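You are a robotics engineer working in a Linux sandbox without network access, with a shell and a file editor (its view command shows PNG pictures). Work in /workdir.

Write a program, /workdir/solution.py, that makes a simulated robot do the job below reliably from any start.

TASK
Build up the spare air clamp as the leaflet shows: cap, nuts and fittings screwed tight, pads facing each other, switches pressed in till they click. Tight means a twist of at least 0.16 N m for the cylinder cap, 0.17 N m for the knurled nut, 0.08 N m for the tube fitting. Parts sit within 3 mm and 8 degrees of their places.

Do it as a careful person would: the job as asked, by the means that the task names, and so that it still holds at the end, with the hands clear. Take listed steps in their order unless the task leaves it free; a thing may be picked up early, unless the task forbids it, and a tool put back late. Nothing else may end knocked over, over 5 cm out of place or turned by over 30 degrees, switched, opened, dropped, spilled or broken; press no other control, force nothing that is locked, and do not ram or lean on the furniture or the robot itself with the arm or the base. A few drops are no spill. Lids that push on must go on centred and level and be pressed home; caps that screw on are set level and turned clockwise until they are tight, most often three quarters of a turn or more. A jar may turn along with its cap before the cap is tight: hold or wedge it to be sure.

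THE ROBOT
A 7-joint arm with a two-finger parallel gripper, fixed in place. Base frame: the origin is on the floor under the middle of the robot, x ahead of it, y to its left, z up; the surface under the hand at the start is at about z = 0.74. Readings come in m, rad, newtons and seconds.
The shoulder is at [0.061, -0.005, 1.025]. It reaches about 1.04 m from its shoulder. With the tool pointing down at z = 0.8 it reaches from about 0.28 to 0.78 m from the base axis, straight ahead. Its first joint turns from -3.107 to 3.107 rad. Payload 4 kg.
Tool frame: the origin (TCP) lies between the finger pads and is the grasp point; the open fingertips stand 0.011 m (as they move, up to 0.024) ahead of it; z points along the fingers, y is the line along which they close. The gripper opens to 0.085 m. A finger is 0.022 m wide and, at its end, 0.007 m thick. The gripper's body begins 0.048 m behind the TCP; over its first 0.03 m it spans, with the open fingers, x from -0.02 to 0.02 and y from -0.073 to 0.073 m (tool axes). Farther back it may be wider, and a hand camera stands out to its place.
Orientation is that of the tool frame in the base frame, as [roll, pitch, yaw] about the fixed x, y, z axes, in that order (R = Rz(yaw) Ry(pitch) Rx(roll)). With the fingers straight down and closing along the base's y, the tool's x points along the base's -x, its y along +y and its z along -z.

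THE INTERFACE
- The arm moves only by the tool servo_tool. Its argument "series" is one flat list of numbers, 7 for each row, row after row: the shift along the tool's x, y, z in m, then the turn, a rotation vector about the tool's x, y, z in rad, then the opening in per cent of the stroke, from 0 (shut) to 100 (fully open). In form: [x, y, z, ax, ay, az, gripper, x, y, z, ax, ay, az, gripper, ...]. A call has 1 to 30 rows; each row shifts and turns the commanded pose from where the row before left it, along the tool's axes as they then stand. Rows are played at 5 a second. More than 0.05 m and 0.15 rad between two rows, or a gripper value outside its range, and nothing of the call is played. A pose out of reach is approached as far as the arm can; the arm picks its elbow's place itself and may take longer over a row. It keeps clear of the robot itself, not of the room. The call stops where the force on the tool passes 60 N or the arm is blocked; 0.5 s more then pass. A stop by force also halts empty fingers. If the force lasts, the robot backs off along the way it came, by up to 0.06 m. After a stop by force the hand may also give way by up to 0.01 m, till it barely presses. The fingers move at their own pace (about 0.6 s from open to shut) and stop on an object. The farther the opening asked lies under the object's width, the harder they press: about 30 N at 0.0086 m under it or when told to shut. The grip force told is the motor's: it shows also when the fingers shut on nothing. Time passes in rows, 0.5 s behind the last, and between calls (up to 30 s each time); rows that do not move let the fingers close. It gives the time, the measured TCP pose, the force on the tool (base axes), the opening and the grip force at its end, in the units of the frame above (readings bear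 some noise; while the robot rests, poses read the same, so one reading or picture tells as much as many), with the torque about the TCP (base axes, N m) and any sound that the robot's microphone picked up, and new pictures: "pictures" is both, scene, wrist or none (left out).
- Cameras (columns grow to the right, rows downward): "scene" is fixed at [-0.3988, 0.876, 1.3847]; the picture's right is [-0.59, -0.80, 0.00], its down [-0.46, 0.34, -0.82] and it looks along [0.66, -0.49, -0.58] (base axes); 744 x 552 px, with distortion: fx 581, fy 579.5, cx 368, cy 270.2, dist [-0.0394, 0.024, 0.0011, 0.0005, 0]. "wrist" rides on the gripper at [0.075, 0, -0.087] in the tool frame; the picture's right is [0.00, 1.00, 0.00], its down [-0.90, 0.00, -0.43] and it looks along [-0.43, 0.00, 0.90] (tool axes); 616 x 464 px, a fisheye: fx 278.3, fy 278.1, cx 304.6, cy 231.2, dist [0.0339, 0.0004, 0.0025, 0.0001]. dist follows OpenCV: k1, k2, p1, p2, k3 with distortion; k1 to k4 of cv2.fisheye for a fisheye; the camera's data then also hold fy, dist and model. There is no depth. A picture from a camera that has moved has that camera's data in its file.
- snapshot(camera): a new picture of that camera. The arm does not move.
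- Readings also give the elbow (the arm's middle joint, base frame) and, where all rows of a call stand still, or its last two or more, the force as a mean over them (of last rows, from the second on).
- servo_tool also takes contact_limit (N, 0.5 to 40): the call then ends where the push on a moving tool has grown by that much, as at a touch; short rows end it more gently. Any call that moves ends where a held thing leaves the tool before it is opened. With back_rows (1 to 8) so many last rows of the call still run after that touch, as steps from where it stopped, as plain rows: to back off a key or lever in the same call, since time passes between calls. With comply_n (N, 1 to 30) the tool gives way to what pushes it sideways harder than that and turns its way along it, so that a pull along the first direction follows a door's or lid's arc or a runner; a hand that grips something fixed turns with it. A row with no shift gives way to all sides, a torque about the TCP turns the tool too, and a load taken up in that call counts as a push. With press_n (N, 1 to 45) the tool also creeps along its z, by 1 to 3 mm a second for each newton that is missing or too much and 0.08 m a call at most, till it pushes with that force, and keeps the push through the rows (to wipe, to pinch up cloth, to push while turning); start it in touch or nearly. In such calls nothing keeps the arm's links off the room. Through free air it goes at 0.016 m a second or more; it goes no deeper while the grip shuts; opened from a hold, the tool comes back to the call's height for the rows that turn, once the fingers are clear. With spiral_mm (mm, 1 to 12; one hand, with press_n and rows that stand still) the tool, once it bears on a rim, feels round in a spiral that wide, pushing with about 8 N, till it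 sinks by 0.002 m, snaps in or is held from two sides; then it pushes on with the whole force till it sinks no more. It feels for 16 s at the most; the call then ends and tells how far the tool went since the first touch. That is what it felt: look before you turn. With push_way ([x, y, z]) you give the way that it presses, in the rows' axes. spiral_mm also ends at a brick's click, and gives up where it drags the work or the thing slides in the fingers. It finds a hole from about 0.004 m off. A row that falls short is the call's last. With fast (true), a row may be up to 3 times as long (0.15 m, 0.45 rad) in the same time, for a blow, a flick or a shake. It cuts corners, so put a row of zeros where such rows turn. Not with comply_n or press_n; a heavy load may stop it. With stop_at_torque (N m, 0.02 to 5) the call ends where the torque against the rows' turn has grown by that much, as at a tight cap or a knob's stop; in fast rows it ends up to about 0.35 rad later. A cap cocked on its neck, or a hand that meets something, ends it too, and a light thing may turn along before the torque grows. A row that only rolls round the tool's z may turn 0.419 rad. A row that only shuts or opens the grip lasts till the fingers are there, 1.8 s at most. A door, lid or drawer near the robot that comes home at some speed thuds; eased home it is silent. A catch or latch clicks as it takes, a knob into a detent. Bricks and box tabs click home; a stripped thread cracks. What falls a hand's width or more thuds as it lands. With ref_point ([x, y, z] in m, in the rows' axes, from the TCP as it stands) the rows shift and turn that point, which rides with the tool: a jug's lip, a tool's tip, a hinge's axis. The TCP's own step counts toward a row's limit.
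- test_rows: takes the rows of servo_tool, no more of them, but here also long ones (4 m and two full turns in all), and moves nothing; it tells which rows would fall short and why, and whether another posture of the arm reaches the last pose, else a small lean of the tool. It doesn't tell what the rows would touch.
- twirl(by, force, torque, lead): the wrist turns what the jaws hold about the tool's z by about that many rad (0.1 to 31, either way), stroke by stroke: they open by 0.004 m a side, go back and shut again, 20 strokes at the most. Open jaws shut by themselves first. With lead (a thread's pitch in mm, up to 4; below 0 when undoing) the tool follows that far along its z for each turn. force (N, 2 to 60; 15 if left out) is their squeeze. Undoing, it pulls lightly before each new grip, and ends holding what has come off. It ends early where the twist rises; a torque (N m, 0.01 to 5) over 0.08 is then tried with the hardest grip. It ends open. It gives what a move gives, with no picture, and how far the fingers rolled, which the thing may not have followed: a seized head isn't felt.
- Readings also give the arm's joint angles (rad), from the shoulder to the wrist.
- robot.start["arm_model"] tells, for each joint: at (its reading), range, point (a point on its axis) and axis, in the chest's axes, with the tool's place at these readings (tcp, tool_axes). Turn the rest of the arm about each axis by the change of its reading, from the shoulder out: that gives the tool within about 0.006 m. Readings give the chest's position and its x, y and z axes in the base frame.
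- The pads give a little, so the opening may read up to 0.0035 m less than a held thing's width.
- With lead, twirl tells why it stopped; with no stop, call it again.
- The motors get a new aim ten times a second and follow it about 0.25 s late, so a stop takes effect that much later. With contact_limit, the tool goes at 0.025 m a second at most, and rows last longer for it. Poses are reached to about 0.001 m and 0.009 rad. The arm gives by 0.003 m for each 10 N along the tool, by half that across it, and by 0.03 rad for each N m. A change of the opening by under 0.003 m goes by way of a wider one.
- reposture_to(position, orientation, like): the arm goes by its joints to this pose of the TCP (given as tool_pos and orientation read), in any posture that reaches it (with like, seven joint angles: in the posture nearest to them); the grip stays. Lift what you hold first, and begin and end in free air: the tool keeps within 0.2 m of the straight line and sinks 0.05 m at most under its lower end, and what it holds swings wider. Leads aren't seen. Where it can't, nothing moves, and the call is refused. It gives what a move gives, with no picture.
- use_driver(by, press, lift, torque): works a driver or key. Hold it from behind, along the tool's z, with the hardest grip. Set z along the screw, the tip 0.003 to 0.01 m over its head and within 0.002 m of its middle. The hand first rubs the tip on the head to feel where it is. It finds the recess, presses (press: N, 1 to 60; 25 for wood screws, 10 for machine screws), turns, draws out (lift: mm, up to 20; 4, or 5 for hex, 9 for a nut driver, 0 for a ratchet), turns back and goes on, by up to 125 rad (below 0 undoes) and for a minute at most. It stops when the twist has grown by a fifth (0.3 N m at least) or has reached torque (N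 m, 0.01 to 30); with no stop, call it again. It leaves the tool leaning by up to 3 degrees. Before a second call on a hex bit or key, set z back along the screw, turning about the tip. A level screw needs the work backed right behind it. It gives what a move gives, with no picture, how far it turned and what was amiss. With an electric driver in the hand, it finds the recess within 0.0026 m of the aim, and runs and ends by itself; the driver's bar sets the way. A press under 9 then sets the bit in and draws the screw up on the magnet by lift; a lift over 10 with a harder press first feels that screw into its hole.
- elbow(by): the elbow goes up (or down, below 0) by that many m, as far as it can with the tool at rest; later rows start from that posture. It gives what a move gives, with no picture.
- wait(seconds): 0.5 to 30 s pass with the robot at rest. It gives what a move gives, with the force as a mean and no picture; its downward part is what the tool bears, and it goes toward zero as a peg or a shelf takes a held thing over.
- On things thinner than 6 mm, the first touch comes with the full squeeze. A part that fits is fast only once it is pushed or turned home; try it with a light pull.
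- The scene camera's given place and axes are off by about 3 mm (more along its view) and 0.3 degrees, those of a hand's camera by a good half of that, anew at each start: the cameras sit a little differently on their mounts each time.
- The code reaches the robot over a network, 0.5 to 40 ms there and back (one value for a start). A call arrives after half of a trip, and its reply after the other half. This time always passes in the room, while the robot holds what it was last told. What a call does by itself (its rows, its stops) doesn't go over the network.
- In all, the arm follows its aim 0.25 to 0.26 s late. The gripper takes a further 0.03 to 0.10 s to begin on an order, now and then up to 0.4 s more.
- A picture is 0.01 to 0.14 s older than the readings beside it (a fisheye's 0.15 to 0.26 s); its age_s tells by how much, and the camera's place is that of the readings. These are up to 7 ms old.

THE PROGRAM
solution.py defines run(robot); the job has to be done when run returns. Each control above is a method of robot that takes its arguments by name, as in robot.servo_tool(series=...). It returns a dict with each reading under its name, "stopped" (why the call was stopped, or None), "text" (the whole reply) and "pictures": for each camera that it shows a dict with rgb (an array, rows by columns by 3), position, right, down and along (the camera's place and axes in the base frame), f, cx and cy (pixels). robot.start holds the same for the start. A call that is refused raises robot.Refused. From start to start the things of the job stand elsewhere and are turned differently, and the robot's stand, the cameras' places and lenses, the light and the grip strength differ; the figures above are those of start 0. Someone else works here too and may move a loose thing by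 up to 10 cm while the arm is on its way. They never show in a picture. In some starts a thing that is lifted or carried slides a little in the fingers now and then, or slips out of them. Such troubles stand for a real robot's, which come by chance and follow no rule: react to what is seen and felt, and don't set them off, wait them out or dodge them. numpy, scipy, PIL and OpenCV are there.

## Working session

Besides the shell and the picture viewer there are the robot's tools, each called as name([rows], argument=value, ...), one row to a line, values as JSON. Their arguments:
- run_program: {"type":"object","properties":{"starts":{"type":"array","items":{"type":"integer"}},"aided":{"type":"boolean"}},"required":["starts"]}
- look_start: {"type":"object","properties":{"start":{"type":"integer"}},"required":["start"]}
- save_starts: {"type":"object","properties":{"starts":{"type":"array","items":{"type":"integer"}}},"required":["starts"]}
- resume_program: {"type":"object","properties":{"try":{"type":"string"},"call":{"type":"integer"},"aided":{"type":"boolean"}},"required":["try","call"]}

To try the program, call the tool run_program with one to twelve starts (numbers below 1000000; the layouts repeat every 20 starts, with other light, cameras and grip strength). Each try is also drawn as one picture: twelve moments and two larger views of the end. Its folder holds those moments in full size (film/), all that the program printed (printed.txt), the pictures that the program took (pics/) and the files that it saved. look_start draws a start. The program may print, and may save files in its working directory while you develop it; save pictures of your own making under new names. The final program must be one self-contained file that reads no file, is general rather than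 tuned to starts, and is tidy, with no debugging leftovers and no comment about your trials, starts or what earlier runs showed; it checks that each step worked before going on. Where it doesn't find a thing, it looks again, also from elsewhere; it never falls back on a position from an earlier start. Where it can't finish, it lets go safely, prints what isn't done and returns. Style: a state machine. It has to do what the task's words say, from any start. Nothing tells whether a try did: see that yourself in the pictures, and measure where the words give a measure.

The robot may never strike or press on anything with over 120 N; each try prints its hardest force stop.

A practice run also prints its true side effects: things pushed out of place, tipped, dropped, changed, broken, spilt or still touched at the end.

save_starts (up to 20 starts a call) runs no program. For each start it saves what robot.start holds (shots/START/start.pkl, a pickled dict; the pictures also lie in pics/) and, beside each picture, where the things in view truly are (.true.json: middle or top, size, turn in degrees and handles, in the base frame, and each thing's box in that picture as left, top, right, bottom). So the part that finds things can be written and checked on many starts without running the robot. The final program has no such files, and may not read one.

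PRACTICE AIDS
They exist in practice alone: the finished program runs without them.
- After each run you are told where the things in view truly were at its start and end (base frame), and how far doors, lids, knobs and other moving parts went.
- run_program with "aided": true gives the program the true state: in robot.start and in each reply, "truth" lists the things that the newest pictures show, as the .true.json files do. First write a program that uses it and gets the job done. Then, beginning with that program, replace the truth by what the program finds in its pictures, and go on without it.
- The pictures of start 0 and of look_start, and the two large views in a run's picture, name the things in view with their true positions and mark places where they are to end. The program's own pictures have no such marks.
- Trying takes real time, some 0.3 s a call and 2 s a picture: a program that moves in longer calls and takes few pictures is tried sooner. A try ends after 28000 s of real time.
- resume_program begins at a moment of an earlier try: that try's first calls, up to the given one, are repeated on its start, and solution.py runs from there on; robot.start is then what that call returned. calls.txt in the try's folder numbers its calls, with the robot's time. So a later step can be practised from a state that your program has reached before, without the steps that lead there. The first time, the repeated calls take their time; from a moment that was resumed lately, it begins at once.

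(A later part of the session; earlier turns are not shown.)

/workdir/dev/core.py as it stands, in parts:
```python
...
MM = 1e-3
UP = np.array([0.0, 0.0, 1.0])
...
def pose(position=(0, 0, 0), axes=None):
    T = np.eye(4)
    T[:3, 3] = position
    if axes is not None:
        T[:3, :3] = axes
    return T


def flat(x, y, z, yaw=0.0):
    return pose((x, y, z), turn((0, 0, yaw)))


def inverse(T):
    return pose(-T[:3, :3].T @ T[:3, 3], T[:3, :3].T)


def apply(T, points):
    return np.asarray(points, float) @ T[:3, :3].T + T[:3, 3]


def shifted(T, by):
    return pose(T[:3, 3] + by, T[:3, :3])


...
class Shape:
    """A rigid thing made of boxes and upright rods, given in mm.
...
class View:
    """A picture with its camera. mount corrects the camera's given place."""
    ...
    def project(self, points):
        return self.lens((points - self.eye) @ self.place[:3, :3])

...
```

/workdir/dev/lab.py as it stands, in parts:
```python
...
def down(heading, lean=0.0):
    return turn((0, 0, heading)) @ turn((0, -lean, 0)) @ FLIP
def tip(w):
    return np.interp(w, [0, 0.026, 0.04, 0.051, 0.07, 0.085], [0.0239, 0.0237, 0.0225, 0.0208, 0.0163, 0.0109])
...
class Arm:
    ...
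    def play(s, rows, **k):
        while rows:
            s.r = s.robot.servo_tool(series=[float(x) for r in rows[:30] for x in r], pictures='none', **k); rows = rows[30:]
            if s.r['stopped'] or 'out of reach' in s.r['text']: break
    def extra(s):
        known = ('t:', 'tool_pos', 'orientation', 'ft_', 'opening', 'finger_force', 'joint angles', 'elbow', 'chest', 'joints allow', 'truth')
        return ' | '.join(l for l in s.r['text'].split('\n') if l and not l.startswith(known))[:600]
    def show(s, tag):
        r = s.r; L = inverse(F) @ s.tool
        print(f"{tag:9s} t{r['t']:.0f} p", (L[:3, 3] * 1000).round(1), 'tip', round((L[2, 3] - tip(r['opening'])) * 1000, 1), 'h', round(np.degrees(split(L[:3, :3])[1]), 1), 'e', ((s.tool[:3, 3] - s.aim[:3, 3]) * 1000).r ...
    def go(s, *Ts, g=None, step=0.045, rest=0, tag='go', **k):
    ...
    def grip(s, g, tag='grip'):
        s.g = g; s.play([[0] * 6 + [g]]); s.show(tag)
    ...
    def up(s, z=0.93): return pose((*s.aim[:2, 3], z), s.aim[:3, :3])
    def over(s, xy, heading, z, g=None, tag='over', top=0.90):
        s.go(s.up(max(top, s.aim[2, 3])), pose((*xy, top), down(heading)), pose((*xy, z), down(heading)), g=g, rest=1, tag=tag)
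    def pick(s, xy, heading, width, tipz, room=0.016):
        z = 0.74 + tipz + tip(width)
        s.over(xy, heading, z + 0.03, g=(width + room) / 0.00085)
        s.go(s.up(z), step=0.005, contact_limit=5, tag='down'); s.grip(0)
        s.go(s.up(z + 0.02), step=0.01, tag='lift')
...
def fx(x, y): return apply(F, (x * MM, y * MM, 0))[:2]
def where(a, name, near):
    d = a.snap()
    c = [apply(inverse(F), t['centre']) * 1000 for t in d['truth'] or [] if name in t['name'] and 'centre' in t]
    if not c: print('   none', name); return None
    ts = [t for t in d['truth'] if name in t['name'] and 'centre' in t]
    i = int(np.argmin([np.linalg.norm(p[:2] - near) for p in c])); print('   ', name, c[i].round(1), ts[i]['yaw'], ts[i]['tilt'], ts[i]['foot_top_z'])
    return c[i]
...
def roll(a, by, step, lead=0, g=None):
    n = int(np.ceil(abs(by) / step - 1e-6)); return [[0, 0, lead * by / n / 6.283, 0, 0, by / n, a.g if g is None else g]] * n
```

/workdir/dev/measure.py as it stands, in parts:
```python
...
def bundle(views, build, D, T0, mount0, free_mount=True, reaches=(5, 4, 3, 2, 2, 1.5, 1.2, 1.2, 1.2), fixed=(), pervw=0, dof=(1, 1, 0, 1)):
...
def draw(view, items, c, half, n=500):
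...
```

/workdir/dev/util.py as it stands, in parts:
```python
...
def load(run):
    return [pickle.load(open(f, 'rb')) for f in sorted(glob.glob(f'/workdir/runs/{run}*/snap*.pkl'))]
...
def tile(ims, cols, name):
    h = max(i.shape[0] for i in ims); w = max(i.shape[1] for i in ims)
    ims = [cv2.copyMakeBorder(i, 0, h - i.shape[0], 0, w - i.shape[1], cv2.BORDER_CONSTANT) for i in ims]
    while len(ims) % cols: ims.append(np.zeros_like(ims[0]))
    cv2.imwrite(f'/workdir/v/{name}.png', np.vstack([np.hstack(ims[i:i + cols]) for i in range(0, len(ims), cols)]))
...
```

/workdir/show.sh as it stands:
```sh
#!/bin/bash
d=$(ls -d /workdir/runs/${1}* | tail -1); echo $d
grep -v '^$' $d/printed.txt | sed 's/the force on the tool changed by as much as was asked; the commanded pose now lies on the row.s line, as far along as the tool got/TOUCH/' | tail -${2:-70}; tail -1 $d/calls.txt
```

View /workdir/v/a.png

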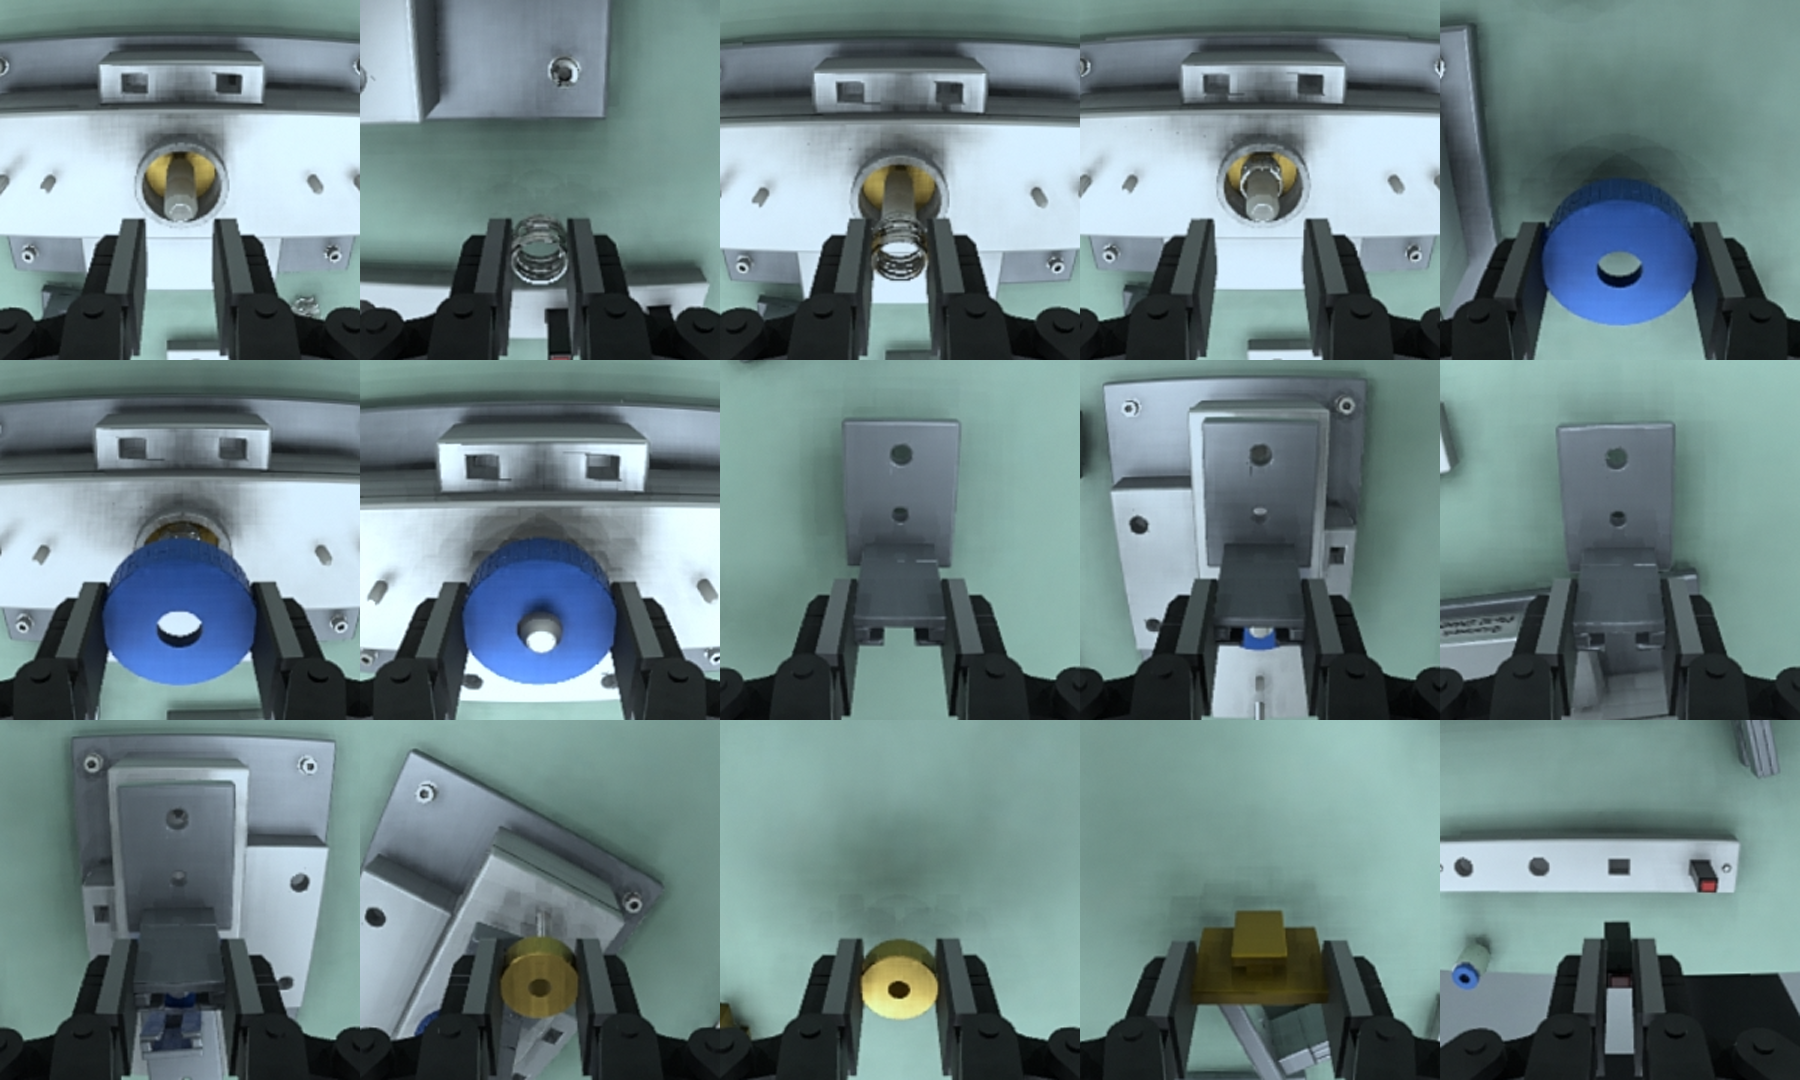

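```bash
cd /workdir/dev; cat > c1.py <<'E'
from core import *
from util import tile
import pickle, json
np.set_printoptions(precision=2, suppress=True, linewidth=200)
ims=[]
for s in range(20):
    st=pickle.load(open(f'../shots/{s}/start.pkl','rb'))
    for cam in ('scene','wrist'):
        v=View(st['pictures'][cam])
        log=np.log(cv2.GaussianBlur(v.rgb,(0,0),0.7)+8); ch=log[...,[0,2]]-log[...,1:2]
        ok=v.rgb[...,1]>60
        H,_,_=np.histogram2d(ch[ok][:,0],ch[ok][:,1],bins=100,range=[[-.5,.5]]*2); H=cv2.GaussianBlur(H,(0,0),1.5)
        pk=np.argwhere((H==cv2.dilate(H,np.ones((7,7))))&(H>0.1*H.max()))
        print(s,cam,[(tuple(((p+.5)/100-.5).round(2).tolist()),round(H[tuple(p)]/H.max(),2).item()) for p in pk], v.fisheye, v.rgb.shape[:2], v.focal.round())
zs=set()
for s in range(20):
    for t in json.load(open(f'../shots/{s}/pics/000_scene.true.json'))['things']:
        if t['name'] in('cylinder cap','clamp jaw'): zs.add((t['name'],tuple(t['foot_top_z']),tuple(t['size'])))
print(zs)
E
python3 c1.py; ls ../shots/0/pics ../runs/015*/pics | head -20
```

```text
0 scene [((-0.16, -0.12), 0.63), ((-0.03, -0.03), 1.0)] False (552, 744) [581. 580.]
0 wrist [((-0.1, -0.15), 0.92), ((0.02, -0.05), 1.0)] True (464, 616) [278. 278.]
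1 scene [((-0.12, -0.14), 0.88), ((0.01, -0.04), 1.0)] False (552, 744) [631. 630.]
1 wrist [((-0.16, -0.12), 0.81), ((-0.03, -0.02), 1.0)] True (464, 616) [278. 278.]
2 scene [((-0.16, -0.09), 0.62), ((-0.03, 0.01), 1.0)] False (552, 744) [631. 629.]
2 wrist [((-0.12, -0.12), 1.0), ((0.02, -0.03), 0.6)] True (464, 616) [278. 278.]
3 scene [((-0.12, -0.12), 1.0), ((-0.01, -0.03), 0.98)] False (552, 744) [683. 681.]
3 wrist [((-0.09, -0.18), 1.0), ((0.03, -0.08), 0.9)] True (464, 616) [278. 278.]
4 scene [((-0.12, -0.1), 0.94), ((-0.02, -0.01), 1.0)] False (552, 744) [676. 674.]
4 wrist [((-0.09, -0.12), 0.76), ((0.02, -0.03), 1.0)] True (464, 616) [278. 278.]
5 scene [((-0.12, -0.12), 0.55), ((0.02, -0.04), 1.0)] False (552, 744) [718. 716.]
5 wrist [((-0.12, -0.12), 1.0), ((-0.02, -0.03), 0.79)] True (464, 616) [278. 278.]
6 scene [((-0.15, -0.1), 0.36), ((-0.01, -0.02), 1.0)] False (552, 744) [718. 716.]
6 wrist [((-0.12, -0.12), 0.76), ((-0.02, -0.03), 1.0)] True (464, 616) [278. 278.]
7 scene [((-0.12, -0.14), 0.64), ((0.03, -0.05), 1.0)] False (552, 744) [689. 688.]
7 wrist [((-0.14, -0.1), 1.0), ((-0.01, -0.02), 0.88)] True (464, 616) [278. 278.]
8 scene [((-0.12, -0.16), 0.59), ((0.03, -0.06), 1.0)] False (552, 744) [652. 650.]
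8 wrist [((-0.12, -0.15), 0.47), ((0.03, -0.06), 1.0)] True (464, 616) [278. 278.]
9 scene [((-0.22, -0.09), 1.0), ((-0.09, -0.01), 0.9)] False (552, 744) [718. 716.]
9 wrist [((-0.14, -0.06), 0.53), ((-0.02, 0.04), 1.0)] True (464, 616) [278. 278.]
10 scene [((-0.16, -0.12), 0.84), ((-0.03, -0.03), 1.0)] False (552, 744) [709. 707.]
10 wrist [((-0.2, -0.09), 1.0), ((-0.06, -0.01), 0.5)] True (464, 616) [278. 278.]
11 scene [((-0.16, -0.1), 0.53), ((-0.02, -0.02), 1.0)] False (552, 744) [578. 577.]
11 wrist [((-0.24, -0.09), 1.0), ((-0.1, 0.01), 0.71)] True (464, 616) [278. 278.]
12 scene [((-0.18, -0.05), 1.0), ((-0.03, 0.03), 0.87)] False (552, 744) [683. 682.]
12 wrist [((-0.14, -0.06), 1.0), ((-0.03, 0.04), 0.86)] True (464, 616) [278. 278.]
13 scene [((-0.14, -0.09), 0.95), ((-0.03, -0.01), 1.0)] False (552, 744) [638. 636.]
13 wrist [((-0.12, -0.12), 1.0), ((-0.01, -0.03), 0.83)] True (464, 616) [278. 278.]
14 scene [((-0.15, -0.1), 0.76), ((-0.01, -0.02), 1.0)] False (552, 744) [639. 637.]
14 wrist [((-0.18, -0.09), 0.53), ((-0.03, 0.01), 1.0)] True (464, 616) [278. 278.]
15 scene [((-0.16, -0.09), 1.0), ((-0.04, 0.01), 0.81)] False (552, 744) [688. 686.]
15 wrist [((-0.16, -0.09), 1.0), ((-0.03, -0.01), 0.72)] True (464, 616) [278. 278.]
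16 scene [((-0.16, -0.09), 0.75), ((-0.02, -0.01), 1.0)] False (552, 744) [649. 647.]
16 wrist [((-0.15, -0.08), 0.91), ((-0.03, 0.03), 1.0)] True (464, 616) [278. 278.]
17 scene [((-0.24, -0.09), 0.59), ((-0.1, -0.01), 1.0)] False (552, 744) [626. 625.]
17 wrist [((-0.15, -0.12), 1.0), ((-0.03, -0.03), 0.67)] True (464, 616) [278. 278.]
18 scene [((-0.2, -0.1), 0.43), ((-0.06, -0.03), 1.0)] False (552, 744) [718. 716.]
18 wrist [((-0.18, -0.1), 0.29), ((-0.05, -0.03), 1.0)] True (464, 616) [278. 278.]
19 scene [((-0.14, -0.09), 1.0), ((0.01, -0.03), 0.83)] False (552, 744) [718. 716.]
19 wrist [((-0.22, -0.04), 1.0), ((-0.09, 0.05), 0.59)] True (464, 616) [278. 278.]
{('cylinder cap', (0.74, 0.754), (0.046, 0.046, 0.014)), ('clamp jaw', (0.74, 0.794), (0.056, 0.04, 0.054))}
../runs/015_start19/pics:
283_wrist.json
283_wrist.png
332_wrist.json
332_wrist.png
340_wrist.json
340_wrist.png
345_wrist.json
345_wrist.png
348_wrist.json
348_wrist.png
352_wrist.json
352_wrist.png
359_wrist.json
359_wrist.png
361_wrist.json
361_wrist.png
365_wrist.json
365_wrist.png
369_wrist.json
```

```bash
cd /workdir; cat > dev/e6.py <<'E'
def put(a, name, xy, depth, limit=6):
    a.go(shifted(a.aim, -UP * 0.004), step=0.001, tag='creep')
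    c = where(a, name, xy)
    off = np.r_[(np.array(xy) - c[:2]) * MM, 0] if c is not None else np.zeros(3)
    a.go(shifted(a.aim, off), shifted(a.aim, off - UP * depth), step=0.002, contact_limit=limit, tag='insert'); where(a, name, xy)
def crank(a, xy, z, opened, fast, n, lead):
    h = np.radians(-70); total = 0
    a.grip(opened); a.go(pose((*fx(*xy), z), down(h)), rest=1)
    while total < fast:
        a.play([[0] * 6 + [0]] + roll(a, 2.4, 0.41, lead, g=0)); a.show('stroke'); total += 2.4
        a.play([[0] * 6 + [opened]] + roll(a, -2.4, 0.41, lead, g=opened))
    for j in range(n):
        a.grip(0)
        for k in range(16):
            a.play(roll(a, 0.15, 1, lead)); total += 0.15; print('%.2f:%.2f' % (total, a.r['ft_torque'][2]), a.extra(), end=' ')
        print(); a.grip(opened); a.play(roll(a, -2.4, 0.41, lead, g=opened))
    a.aim = pose((*fx(*xy), z), down(h))
def run(robot):
    a = Arm(robot); H = -np.pi
    a.pick((0.313, 0.280), H, 0.0165, 0.012)
    a.over(fx(-62.2, 32), H, 0.74 + 0.040 + 0.012 + tip(0.0165), top=0.92)
    put(a, 'fitting', (-62.2, 32), 0.015, 8)
    crank(a, (-62.2, 32), 0.74 + 0.035 + tip(0.0165), 28, 9, 5, 0.001); where(a, 'fitting', (-62.2, 32))
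    a.pick((0.518, 0.138), H, 0.046, 0.004)
    a.over(fx(0, 0), H, 0.74 + 0.070 + tip(0.046))
    put(a, 'cap', (0, 0), 0.015, 12)
    crank(a, (0, 0), 0.74 + 0.053 + tip(0.046), 64, 14, 4, 0.0015); where(a, 'cap', (0, 0))
    a.go(a.up(0.92))
    print('\n' * 3000)
E
cat dev/core.py dev/lab.py dev/e6.py > solution.py
```

```text
(no output)
```

run_program(starts=[19], aided=true)

```text
start 19: the program ran to its end; ended at 264 s after 222 calls; force stops 0; side effects: none; picture: runs/016_start19/film.png
truly, at the start (base frame, m): brass piston middle [0.499, 0.544, 0.765], turned -160.0 degrees; piston spring middle [0.413, 0.204, 0.747], turned -83.0 degrees; clamp jaw middle [0.552, 0.461, 0.767], turned -115.0 degrees; grip pad middle [0.468, 0.084, 0.759], turned -92.0 degrees; clamp jaw middle [0.402, 0.361, 0.767], turned 172.0 degrees; grip pad middle [0.378, 0.004, 0.759], turned -155.0 degrees; cylinder cap middle [0.518, 0.138, 0.747], turned 82.0 degrees; knurled nut middle [0.523, 0.011, 0.747], turned -166.0 degrees; tube fitting middle [0.627, 0.085, 0.755], turned 80.0 degrees; reed switch middle [0.37, 0.197, 0.759], turned -90.0 degrees; knurled nut middle [0.607, 0.151, 0.747], turned -50.0 degrees; tube fitting middle [0.313, 0.28, 0.755], turned -99.0 degrees; reed switch middle [0.37, 0.157, 0.759], turned -90.0 degrees; red plug middle [0.518, -0.101, 0.746], turned -90.0 degrees; red lead middle [0.411, -0.123, 0.743]; leaflet middle [0.776, 0.274, 0.873], turned -88.0 degrees
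truly, at the end (base frame, m): brass piston middle [0.499, 0.544, 0.765], turned -160.0 degrees; piston spring middle [0.413, 0.204, 0.747], turned -83.0 degrees; clamp jaw middle [0.552, 0.461, 0.767], turned -115.0 degrees; grip pad middle [0.468, 0.084, 0.759], turned -92.0 degrees; clamp jaw middle [0.402, 0.361, 0.767], turned 172.0 degrees; grip pad middle [0.378, 0.004, 0.759], turned -155.0 degrees; cylinder cap middle [0.53, 0.287, 0.795], turned 82.0 degrees; knurled nut middle [0.523, 0.011, 0.747], turned -166.0 degrees; tube fitting middle [0.627, 0.085, 0.755], turned 80.0 degrees; reed switch middle [0.37, 0.197, 0.759], turned -90.0 degrees; knurled nut middle [0.607, 0.151, 0.747], turned -50.0 degrees; tube fitting middle [0.468, 0.319, 0.778], turned -100.0 degrees; reed switch middle [0.37, 0.157, 0.759], turned -90.0 degrees; leaflet middle [0.776, 0.274, 0.873], turned -88.0 degrees; red plug middle [0.518, -0.101, 0.746], turned -90.0 degrees
```

```bash
cd /workdir; ./show.sh 016 130 | grep -v '^grip'
```

```text
/workdir/runs/016_start19
over      t7 p [-215.2   -6.9   65.4] tip 42.3 h 179.9 e [ 1.6  0.2 -0.4] [-2.  2.  0.] F [-0.5, -0.9, -0.1] [0.02, 0.02, 0.0] o 0.0331 0.0 
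down      t8 p [-217.1   -7.6   35.2] tip 12.1 h 179.9 e [-0.3 -0.5 -0.6] [-2.  2.  0.] F [0.4, 0.0, 0.4] [0.01, -0.01, 0.01] o 0.0331 0.1 
lift      t10 p [-217.4   -8.    55.4] tip 31.6 h 179.9 e [-0.6 -0.9 -0.4] [-2.  2.  0.] F [-0.4, 0.0, 0.1] [0.01, 0.03, 0.0] o 0.017 37.4 
over      t13 p [-61.5  31.4  74.4] tip 50.6 h 179.9 e [ 0.7 -0.6 -1.4] [-2.  2.  0.] F [-0.5, 0.9, -0.3] [-0.01, 0.01, 0.01] o 0.017 37.7 
creep     t14 p [-61.7  32.3  71.4] tip 47.6 h 179.9 e [ 0.5  0.3 -0.4] [-2. -0. -0.] F [1.1, -0.4, 0.7] [-0.01, 0.01, -0.02] o 0.017 37.9 
    fitting [-61.7  31.5  51. ] -99.0 1 [0.776, 0.806]
insert    t18 p [-62.   31.6  61.1] tip 37.3 h 179.9 e [ 0.6 -0.8 -0. ] [ 1.  2. -0.] F [-0.3, -1.0, 0.5] [0.07, -0.01, 0.02] o 0.017 37.5 stopped in row 9: TOUCH
    fitting [-61.7  31.5  41. ] -100.0 0 [0.766, 0.796]
go        t24 p [-63.1  31.8  58.5] tip 34.8 h -70.0 e [-0.9 -0.2 -0.3] [ 1. -2.  2.] F [-0.4, -0.1, 0.0] [0.01, 0.02, -0.01] o 0.0234 0.1 
stroke    t27 p [-61.4  31.3  58.5] tip 34.7 h 152.1 e [ 0.8 -0.7 -0.3] [    5.    -3. -2404.] F [0.4, -2.0, -0.6] [0.11, -0.04, 0.03] o 0.0168 38.0 
stroke    t32 p [-61.2  31.2  57.6] tip 33.8 h 151.9 e [ 1.  -0.8 -1.2] [    6.    -4. -2408.] F [2.9, -2.1, 0.2] [0.15, 0.0, -0.05] o 0.0166 37.6 
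stroke    t37 p [-61.7  31.5  58. ] tip 34.2 h 152.1 e [ 0.5 -0.5 -0.8] [    5.     1. -2404.] F [0.0, -3.5, 0.9] [0.02, 0.02, 0.01] o 0.0168 37.6 
stroke    t42 p [-60.6  31.1  57.4] tip 33.6 h 151.9 e [ 1.6 -0.9 -1.4] [    7.     3. -2409.] F [2.1, -3.4, 0.5] [-0.01, 0.0, 0.0] o 0.0169 38.1 
9.75:0.02  9.90:0.00  10.05:0.05  10.20:-0.02  10.35:0.02  10.50:0.03  10.65:0.03  10.80:0.01  10.95:0.01  11.10:0.00  11.25:0.00  11.40:0.02  11.55:-0.03  11.70:-0.02  11.85:0.01  12.00:0.04  
12.15:0.03  12.30:0.00  12.45:0.01  12.60:0.03  12.75:0.01  12.90:0.02  13.05:0.00  13.20:0.00  13.35:0.01  13.50:0.01  13.65:0.01  13.80:0.02  13.95:0.03  14.10:0.02  14.25:-0.03  14.40:-0.01  
14.55:0.01  14.70:0.01  14.85:0.02  15.00:0.00  15.15:0.01  15.30:0.04  15.45:0.03  15.60:0.00  15.75:0.00  15.90:0.02  16.05:0.00  16.20:0.00  16.35:0.05  16.50:0.02  16.65:0.02  16.80:0.01  
16.95:-0.01  17.10:0.03  17.25:0.00  17.40:-0.01  17.55:0.05  17.70:0.01  17.85:-0.01  18.00:0.00  18.15:0.02  18.30:-0.01  18.45:0.03  18.60:0.13  18.75:0.14  18.90:0.19  19.05:0.14  19.20:0.28  
19.35:0.16  19.50:0.18  19.65:0.25  19.80:0.14  19.95:0.19  20.10:0.19  20.25:0.10  20.40:0.25  20.55:0.17  20.70:0.17  20.85:0.21  21.00:0.10  21.15:0.22  21.30:0.14  21.45:0.16  21.60:0.28  
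    fitting [-61.7  31.5  38. ] -100.0 0 [0.763, 0.793]
over      t137 p [ -11.3 -149.5   58.9] tip 40.8 h -179.7 e [0.8 0.1 3.3] [0. 0. 7.] F [0.6, 0.5, -0.2] [0.01, 0.02, 0.0] o 0.0624 0.1 
down      t139 p [ -11.1 -148.8   27.9] tip 9.8 h -179.7 e [1.  0.8 2.3] [0. 0. 7.] F [0.1, -0.1, -0.8] [0.0, 0.02, -0.02] o 0.0624 0.0 
lift      t141 p [ -11.3 -148.7   48.9] tip 27.2 h -179.7 e [0.8 0.9 3.3] [ 2. -4.  7.] F [-0.2, -0.2, 2.1] [0.01, -0.02, -0.01] o 0.0454 37.8 
over      t144 p [-0.4  0.9 91.6] tip 69.9 h -179.7 e [-0.4  0.9  0. ] [ 2. -2.  7.] F [-0.3, 0.2, -0.3] [0.04, 0.0, 0.0] o 0.0454 37.3 
creep     t145 p [-0.2  0.7 89.6] tip 67.9 h -179.7 e [-0.2  0.7  2. ] [ 2. -2.  7.] F [1.0, 0.0, -0.6] [-0.01, 0.0, 0.03] o 0.0454 37.8 
    cap [-0.8  0.4 68. ] 82.0 0 [0.801, 0.815]
insert    t149 p [ 0.8 -0.3 80.7] tip 59.0 h -179.7 e [ 0.   0.1 -0. ] [ 2. -2.  7.] F [0.5, 0.1, -0.4] [-0.02, 0.03, 0.0] o 0.0454 37.6 stopped in row 9: TOUCH
    cap [ 0.2 -0.6 60. ] 82.0 0 [0.793, 0.807]
go        t155 p [-0.9  1.1 74.2] tip 54.1 h -69.7 e [-0.9  1.1 -0.4] [ 4. -0.  7.] F [-0.1, -0.6, 0.0] [-0.01, 0.02, -0.01] o 0.054 0.1 
stroke    t158 p [ 1.7 -1.  73.6] tip 52.1 h 152.4 e [ 1.7 -1.  -1. ] [    2.     1. -2400.] F [1.7, -3.2, 3.1] [-0.04, 0.06, 0.02] o 0.0462 37.6 
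stroke    t163 p [ 0.7 -0.7 73.4] tip 51.7 h 152.5 e [ 0.7 -0.7 -1.2] [   -0.     3. -2398.] F [-0.4, -3.9, 0.2] [-0.03, 0.01, 0.05] o 0.0449 37.2 
stroke    t169 p [ 1.1 -1.1 73.8] tip 52.2 h 152.2 e [ 1.1 -1.1 -0.8] [    3.     3. -2403.] F [0.7, -3.3, 0.0] [-0.01, 0.12, 0.05] o 0.0456 37.8 
stroke    t174 p [ 0.5 -0.8 73.7] tip 52.1 h 152.3 e [ 0.5 -0.8 -0.9] [    3.     3. -2402.] F [1.0, -3.6, -0.9] [0.05, 0.03, -0.07] o 0.0457 37.6 
stroke    t180 p [ 1.1 -1.1 73.4] tip 51.6 h 152.4 e [ 1.1 -1.1 -1.2] [    7.     3. -2400.] F [3.1, -1.8, -0.3] [-0.04, 0.03, 0.05] o 0.0448 37.4 
stroke    t185 p [ 0.8 -0.9 72.9] tip 51.3 h 152.0 e [ 0.8 -0.9 -1.7] [    8.    -2. -2407.] F [0.5, -4.2, 0.5] [0.12, -0.03, -0.01] o 0.0458 37.6 
14.55:0.03  14.70:-0.02  14.85:0.02  15.00:0.00  15.15:0.00  15.30:0.01  15.45:-0.02  15.60:0.00  15.75:0.03  15.90:0.05  16.05:0.06  16.20:0.00  16.35:0.02  16.50:0.01  16.65:0.04  16.80:0.05  
16.95:0.05  17.10:0.02  17.25:0.03  17.40:0.00  17.55:0.01  17.70:-0.01  17.85:0.01  18.00:0.03  18.15:0.02  18.30:0.04  18.45:0.17  18.60:0.27  18.75:0.25  18.90:0.53  19.05:0.26  19.20:0.86  
19.35:0.25  19.50:0.89  19.65:0.65  19.80:0.36  19.95:0.14  20.10:0.83  20.25:0.56  20.40:0.26  20.55:0.93  20.70:0.71  20.85:0.42  21.00:0.37  21.15:0.74  21.30:0.52  21.45:0.19  21.60:0.88  
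21.75:0.24  21.90:0.73  22.05:0.70  22.20:0.38  22.35:0.16  22.50:0.74  22.65:0.57  22.80:0.26  22.95:0.79  23.10:0.69  23.25:0.41  23.40:0.20  23.55:0.74  23.70:0.54  23.85:0.24  24.00:0.87  
    cap [ 0.2 -0.6 55. ] 82.0 0 [0.788, 0.802]
go        t264 p [  0.3   0.6 184.4] tip 164.5 h -69.4 e [0.3 0.6 4.4] [ 4. -0. 12.] F [-0.1, 0.3, 0.2] [0.0, 0.01, 0.03] o 0.0548 0.0 
222 264.2 s servo_tool
```

```bash
cd /workdir
cd dev; cat > m5.py <<'E'
from measure import *
import pickle
_,_,M=pickle.load(open('fix006.pkl','rb'))
S=load('008'); S15=load('015')
F=flat(0.5298, 0.2876, 0.74, np.radians(0.13))
def rack(d): return Shape(boxes=[(-d['w'],d['w'],-d['l'],d['l'],0,d['h'],0.5,'white')],rings=[(0,y,d['r'],d['h'],1) for y in (20,60)],step=2)
V=[View(s) for s in [S[1],S[3],S[5]]+[s for s in S15 if s['tag']=='switch held']+load('004')[30:34]]
d,T,_=bundle(V,rack,dict(w=14,l=82,h=10,r=5),F@flat(-0.16,-0.07,0),M,free_mount=False,pervw=0.15,reaches=(8,6,4,3,3,2,2,1.5,1.5,1.2,1.2))
print(inverse(F)@T)
ims=[draw(v,[(rack(d),T)],T[:3,3],0.1,500) for v in (V[0],V[3])]
def ortho(v):
    x,y=np.meshgrid(np.arange(-300,300)*MM*1.0,np.arange(-400,400)*MM*1.0,indexing='ij')
    uv=v.project(apply(F,np.stack([-x,-y,0*x],-1))).astype(np.float32)
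    return cv2.remap(v.rgb[...,::-1].astype(np.uint8),uv[...,0],uv[...,1],cv2.INTER_LINEAR)
tile(ims+[ortho(View(S[10],M)),ortho(View(S[0]))],2,'a')
E
python3 m5.py
```

```text
median |res| 0.247 inl 0.74 pos [369.62 217.68 740.  ] yaw 0.12 mount [0. 0. 0.] [0. 0. 0.]
{'w': 13.94, 'l': 79.67, 'h': 11.87, 'r': 5.12}
[[-0.12  0.    0.01  0.   -0.03  0.01]
 [-0.01 -0.05 -0.01  0.01 -0.    0.01]
 [-0.07 -0.07 -0.03  0.02 -0.02  0.01]
 [-0.09  0.11 -0.03 -0.02 -0.02  0.  ]
 [-0.04 -0.06  0.02  0.01 -0.01 -0.  ]
 [-0.14  0.19  0.07 -0.04 -0.03 -0.  ]
 [ 0.11  0.06  0.03 -0.01  0.01  0.01]
 [-0.08 -0.03 -0.02  0.01 -0.02 -0.  ]]
[[ 1.    0.    0.   -0.16]
 [-0.    1.    0.   -0.07]
 [ 0.    0.    1.    0.  ]
 [ 0.    0.    0.    1.  ]]
```

View /workdir/v/a.png

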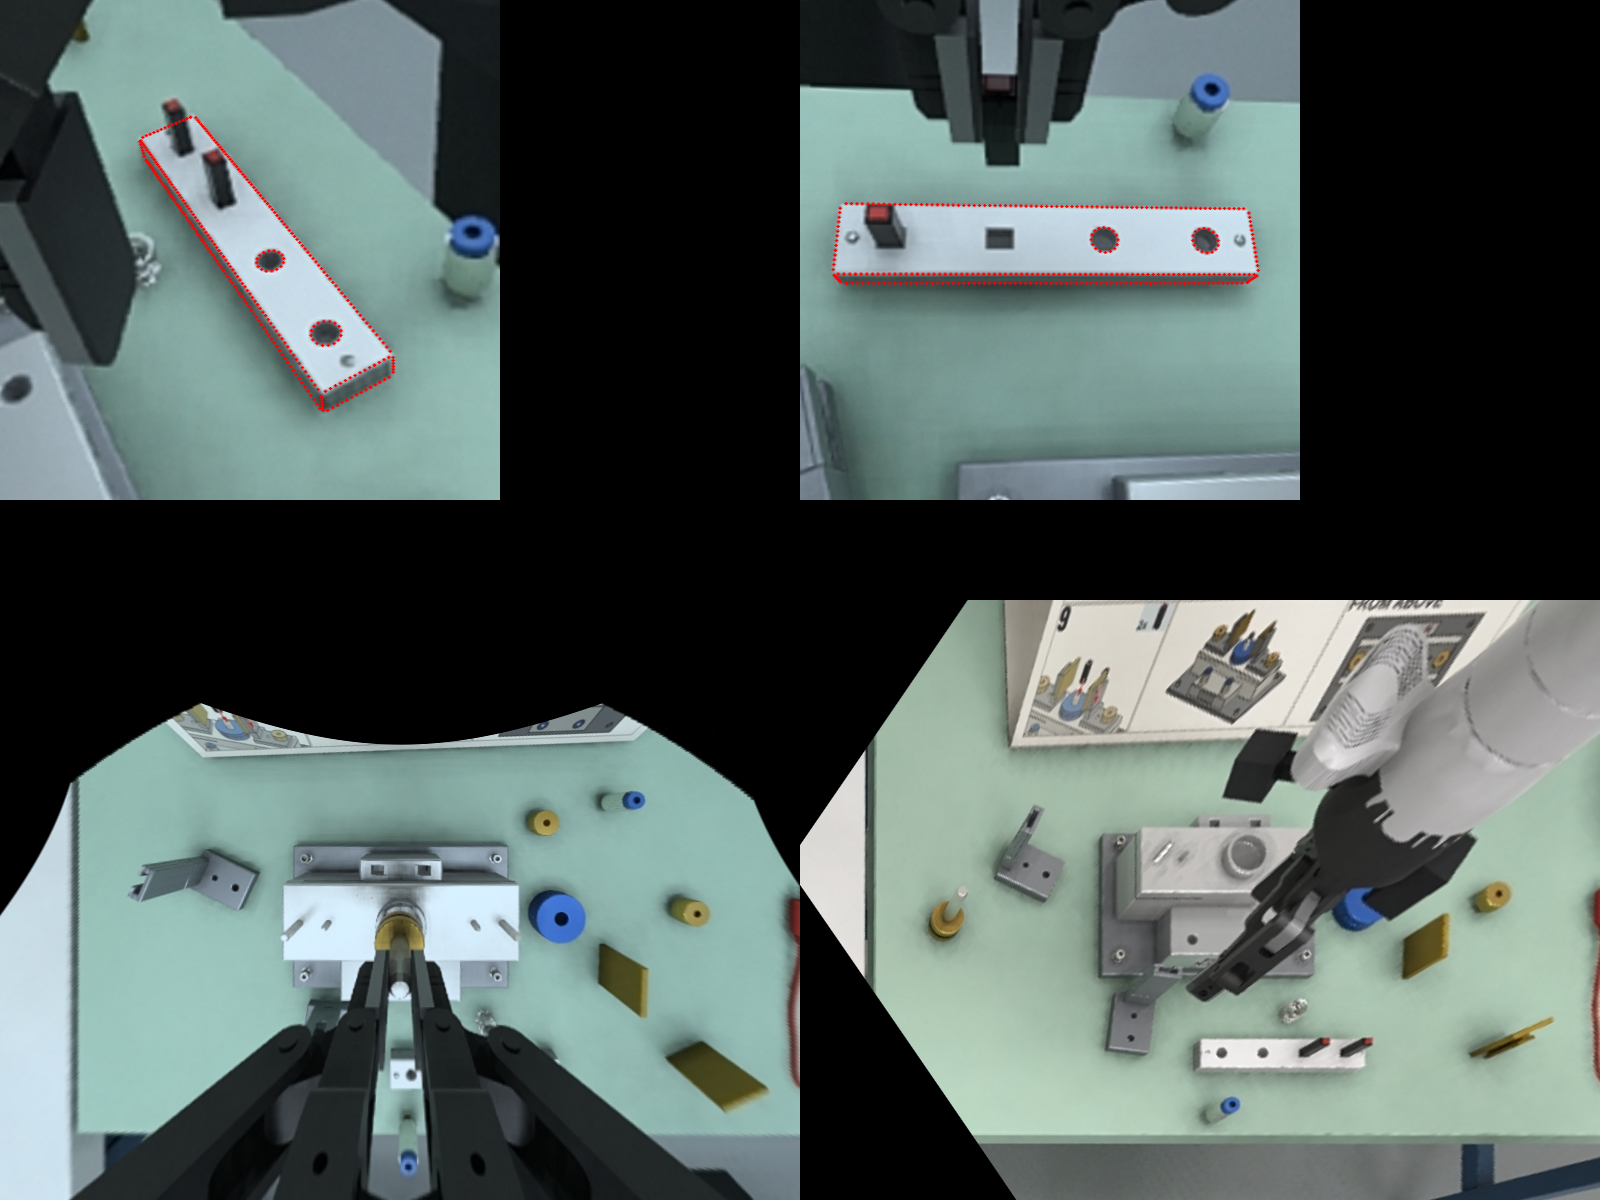

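```bash
cd /workdir/dev; python3 - <<'E'
import pickle, numpy as np
np.set_printoptions(precision=2, suppress=True, linewidth=200)
for s in range(20):
    st=pickle.load(open(f'../shots/{s}/start.pkl','rb'))
    m=st['arm_model']; p=np.array(st['tool_pos'])
    print(s,p,np.array(st['orientation']),np.array(st['joint angles']),'elb',np.array(st['elbow']),'az %.2f'%np.arctan2(p[1],p[0]-.06),st['chest position'],m['point'][1], np.array(st['pictures']['scene']['position']).round(2))
print(st['text'])
print({k:(v if k!='rgb' else v.shape) for k,v in st['pictures']['wrist'].items()})
E
```

```text
0 [0.41 0.21 1.1 ] [ 3.14  0.   -3.14] [ 0.12  0.27 -0.56  1.42  0.14  1.49  2.47] elb [0.17 0.01 1.43] az 0.53 [0.0001, 0.0, 1.0249] [0.0606, -0.0053, 0.0] [-0.4   0.88  1.38]
1 [0.52 0.13 1.02] [-3.14  0.   -3.14] [-0.22  0.56 -0.83  1.39  0.41  1.37  2.53] elb [ 0.27 -0.05  1.39] az 0.27 [-0.0, -0.0001, 1.0246] [0.0588, -0.0052, 0.0] [-0.31  0.67  1.5 ]
2 [0.43 0.15 1.08] [-3.14  0.   -3.14] [-0.35  0.4  -1.1   1.47  0.36  1.49  2.4 ] elb [ 0.21 -0.06  1.41] az 0.39 [-0.0001, -0.0001, 1.0248] [0.0582, -0.0051, 0.0] [0.3  1.   1.43]
3 [0.35 0.25 1.02] [3.14 0.   3.14] [ 0.52  0.2  -0.23  1.71  0.05  1.24  2.38] elb [0.13 0.03 1.44] az 0.71 [-0.0001, 0.0001, 1.025] [0.0627, -0.0047, 0.0] [0.28 0.88 1.53]
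4 [0.39 0.18 1.08] [3.14 0.   3.14] [-0.06  0.22 -0.71  1.56  0.14  1.41  2.48] elb [ 0.15 -0.02  1.44] az 0.51 [-0.0, -0.0, 1.0247] [0.0597, -0.0054, 0.0] [-0.1   0.63  1.52]
5 [0.37 0.31 1.01] [-3.14  0.    3.14] [ 0.7   0.35 -0.1   1.56  0.04  1.24  2.33] elb [0.17 0.09 1.42] az 0.78 [0.0001, -0.0001, 1.0247] [0.0635, -0.0041, 0.0] [-0.6   0.57  1.78]
6 [0.45 0.11 1.11] [ 3.14  0.   -3.14] [-0.51  0.45 -1.26  1.39  0.42  1.6   2.44] elb [ 0.21 -0.1   1.41] az 0.28 [0.0001, -0.0001, 1.0249] [0.0574, -0.0047, 0.0] [-0.29  0.46  1.93]
7 [0.37 0.33 1.05] [-3.14  0.   -3.14] [ 0.8   0.36 -0.02  1.41  0.01  1.38  2.32] elb [0.17 0.11 1.42] az 0.82 [0.0001, 0.0001, 1.0248] [0.0639, -0.0037, 0.0] [ 0.28 -0.47  1.37]
8 [0.25 0.36 1.03] [ 3.14  0.   -3.14] [ 1.04  0.26 -0.05  1.61  0.01  1.26  2.05] elb [0.12 0.09 1.43] az 1.08 [0.0, -0.0, 1.0248] [0.0646, -0.0027, 0.0] [ 0.57 -0.45  1.45]
9 [0.07 0.37 1.11] [-3.14  0.    3.14] [ 1.5   0.13 -0.03  1.51  0.    1.5   1.61] elb [0.07 0.06 1.44] az 1.53 [0.0001, -0.0001, 1.0249] [0.0654, -0.0004, 0.0] [-0.43  0.49  1.42]
10 [ 0.46 -0.05  1.07] [ 3.14  0.   -3.14] [ 2.08 -0.75  1.4   1.57  0.75  1.69  2.51] elb [ 0.21 -0.24  1.34] az -0.14 [0.0001, -0.0002, 1.0247] [0.0647, 0.0026, 0.0] [0.18 0.97 1.4 ]
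11 [0.16 0.43 1.02] [3.14 0.   3.14] [ 1.29  0.35 -0.07  1.53  0.02  1.26  1.77] elb [0.11 0.14 1.42] az 1.35 [-0.0001, 0.0001, 1.0247] [0.0652, -0.0015, 0.0] [ 0.44 -0.09  1.58]
12 [0.36 0.29 1.04] [3.14 0.   3.14] [ 0.69  0.27 -0.09  1.55  0.02  1.32  2.36] elb [0.15 0.07 1.43] az 0.76 [0.0001, -0.0, 1.0248] [0.0634, -0.0042, 0.0] [-0.45  0.63  1.44]
13 [0.25 0.35 1.06] [-3.14  0.   -3.14] [ 1.04  0.2  -0.04  1.58  0.01  1.36  2.06] elb [0.11 0.07 1.44] az 1.08 [0.0, 0.0001, 1.0249] [0.0646, -0.0027, 0.0] [-0.28  0.64  1.6 ]
14 [-0.02  0.46  1.01] [-3.14  0.   -3.14] [ 1.65  0.41 -0.14  1.46  0.06  1.27  1.34] elb [0.05 0.17 1.41] az 1.75 [-0.0002, 0.0, 1.0248] [0.0654, 0.0004, 0.0] [-0.36  0.87  1.38]
15 [0.39 0.18 1.06] [ 3.14  0.   -3.14] [-0.04  0.23 -0.66  1.62  0.14  1.35  2.51] elb [ 0.15 -0.01  1.44] az 0.49 [-0.0, -0.0001, 1.0249] [0.0598, -0.0054, 0.0] [0.19 0.72 1.6 ]
16 [0.45 0.11 1.11] [ 3.14  0.   -3.14] [-0.52  0.45 -1.26  1.38  0.43  1.61  2.45] elb [ 0.21 -0.1   1.41] az 0.27 [-0.0, -0.0, 1.0248] [0.0573, -0.0047, 0.0] [0.07 0.85 1.41]
17 [0.37 0.27 1.01] [-3.14  0.    3.14] [ 0.58  0.29 -0.18  1.63  0.05  1.23  2.37] elb [0.16 0.06 1.43] az 0.72 [-0.0, 0.0001, 1.025] [0.063, -0.0045, 0.0] [-0.44  0.6   1.48]
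18 [0.11 0.36 1.11] [-3.14  0.   -3.14] [ 1.42  0.12 -0.01  1.53  0.    1.49  1.71] elb [0.07 0.05 1.44] az 1.44 [0.0002, -0.0001, 1.0248] [0.0653, -0.0008, 0.0] [ 0.64 -0.72  1.6 ]
19 [0.43 0.15 1.06] [ 3.14  0.   -3.14] [-0.34  0.41 -1.06  1.54  0.36  1.41  2.39] elb [ 0.21 -0.06  1.41] az 0.39 [0.0, -0.0, 1.0249] [0.0582, -0.0051, 0.0] [0.04 0.79 1.44]
t: 0.0
tool_pos: [0.4331, 0.1546, 1.0553]
orientation: [3.141, 0.0, -3.14]
ft_force: [0.3, -1.3, 0.1]
ft_torque: [-0.02, 0.0, -0.02]
opening: 0.0855
finger_force: 0.1
joint angles: [-0.337, 0.408, -1.063, 1.536, 0.36, 1.41, 2.393]
elbow: [0.2122, -0.0611, 1.4149]
chest position: [0.0, -0.0, 1.0249]
chest axes: [[1.0, 0.0004, 0.0], [-0.0004, 1.0, 0.0], [0.0, 0.0, 1.0]]
{'position': array([0.36, 0.16, 1.14]), 'right': array([-0.,  1., -0.]), 'down': array([0.9 , 0.  , 0.43]), 'along': array([ 0.43,  0.  , -0.9 ]), 'f': 278.3, 'cx': 304.6, 'cy': 231.2, 'fy': 278.1, 'dist': array([0.03, 0.  , 0.  , 0.  ]), 'model': 'fisheye', 'age_s': 0.167, 'rgb': (464, 616, 3)}
```

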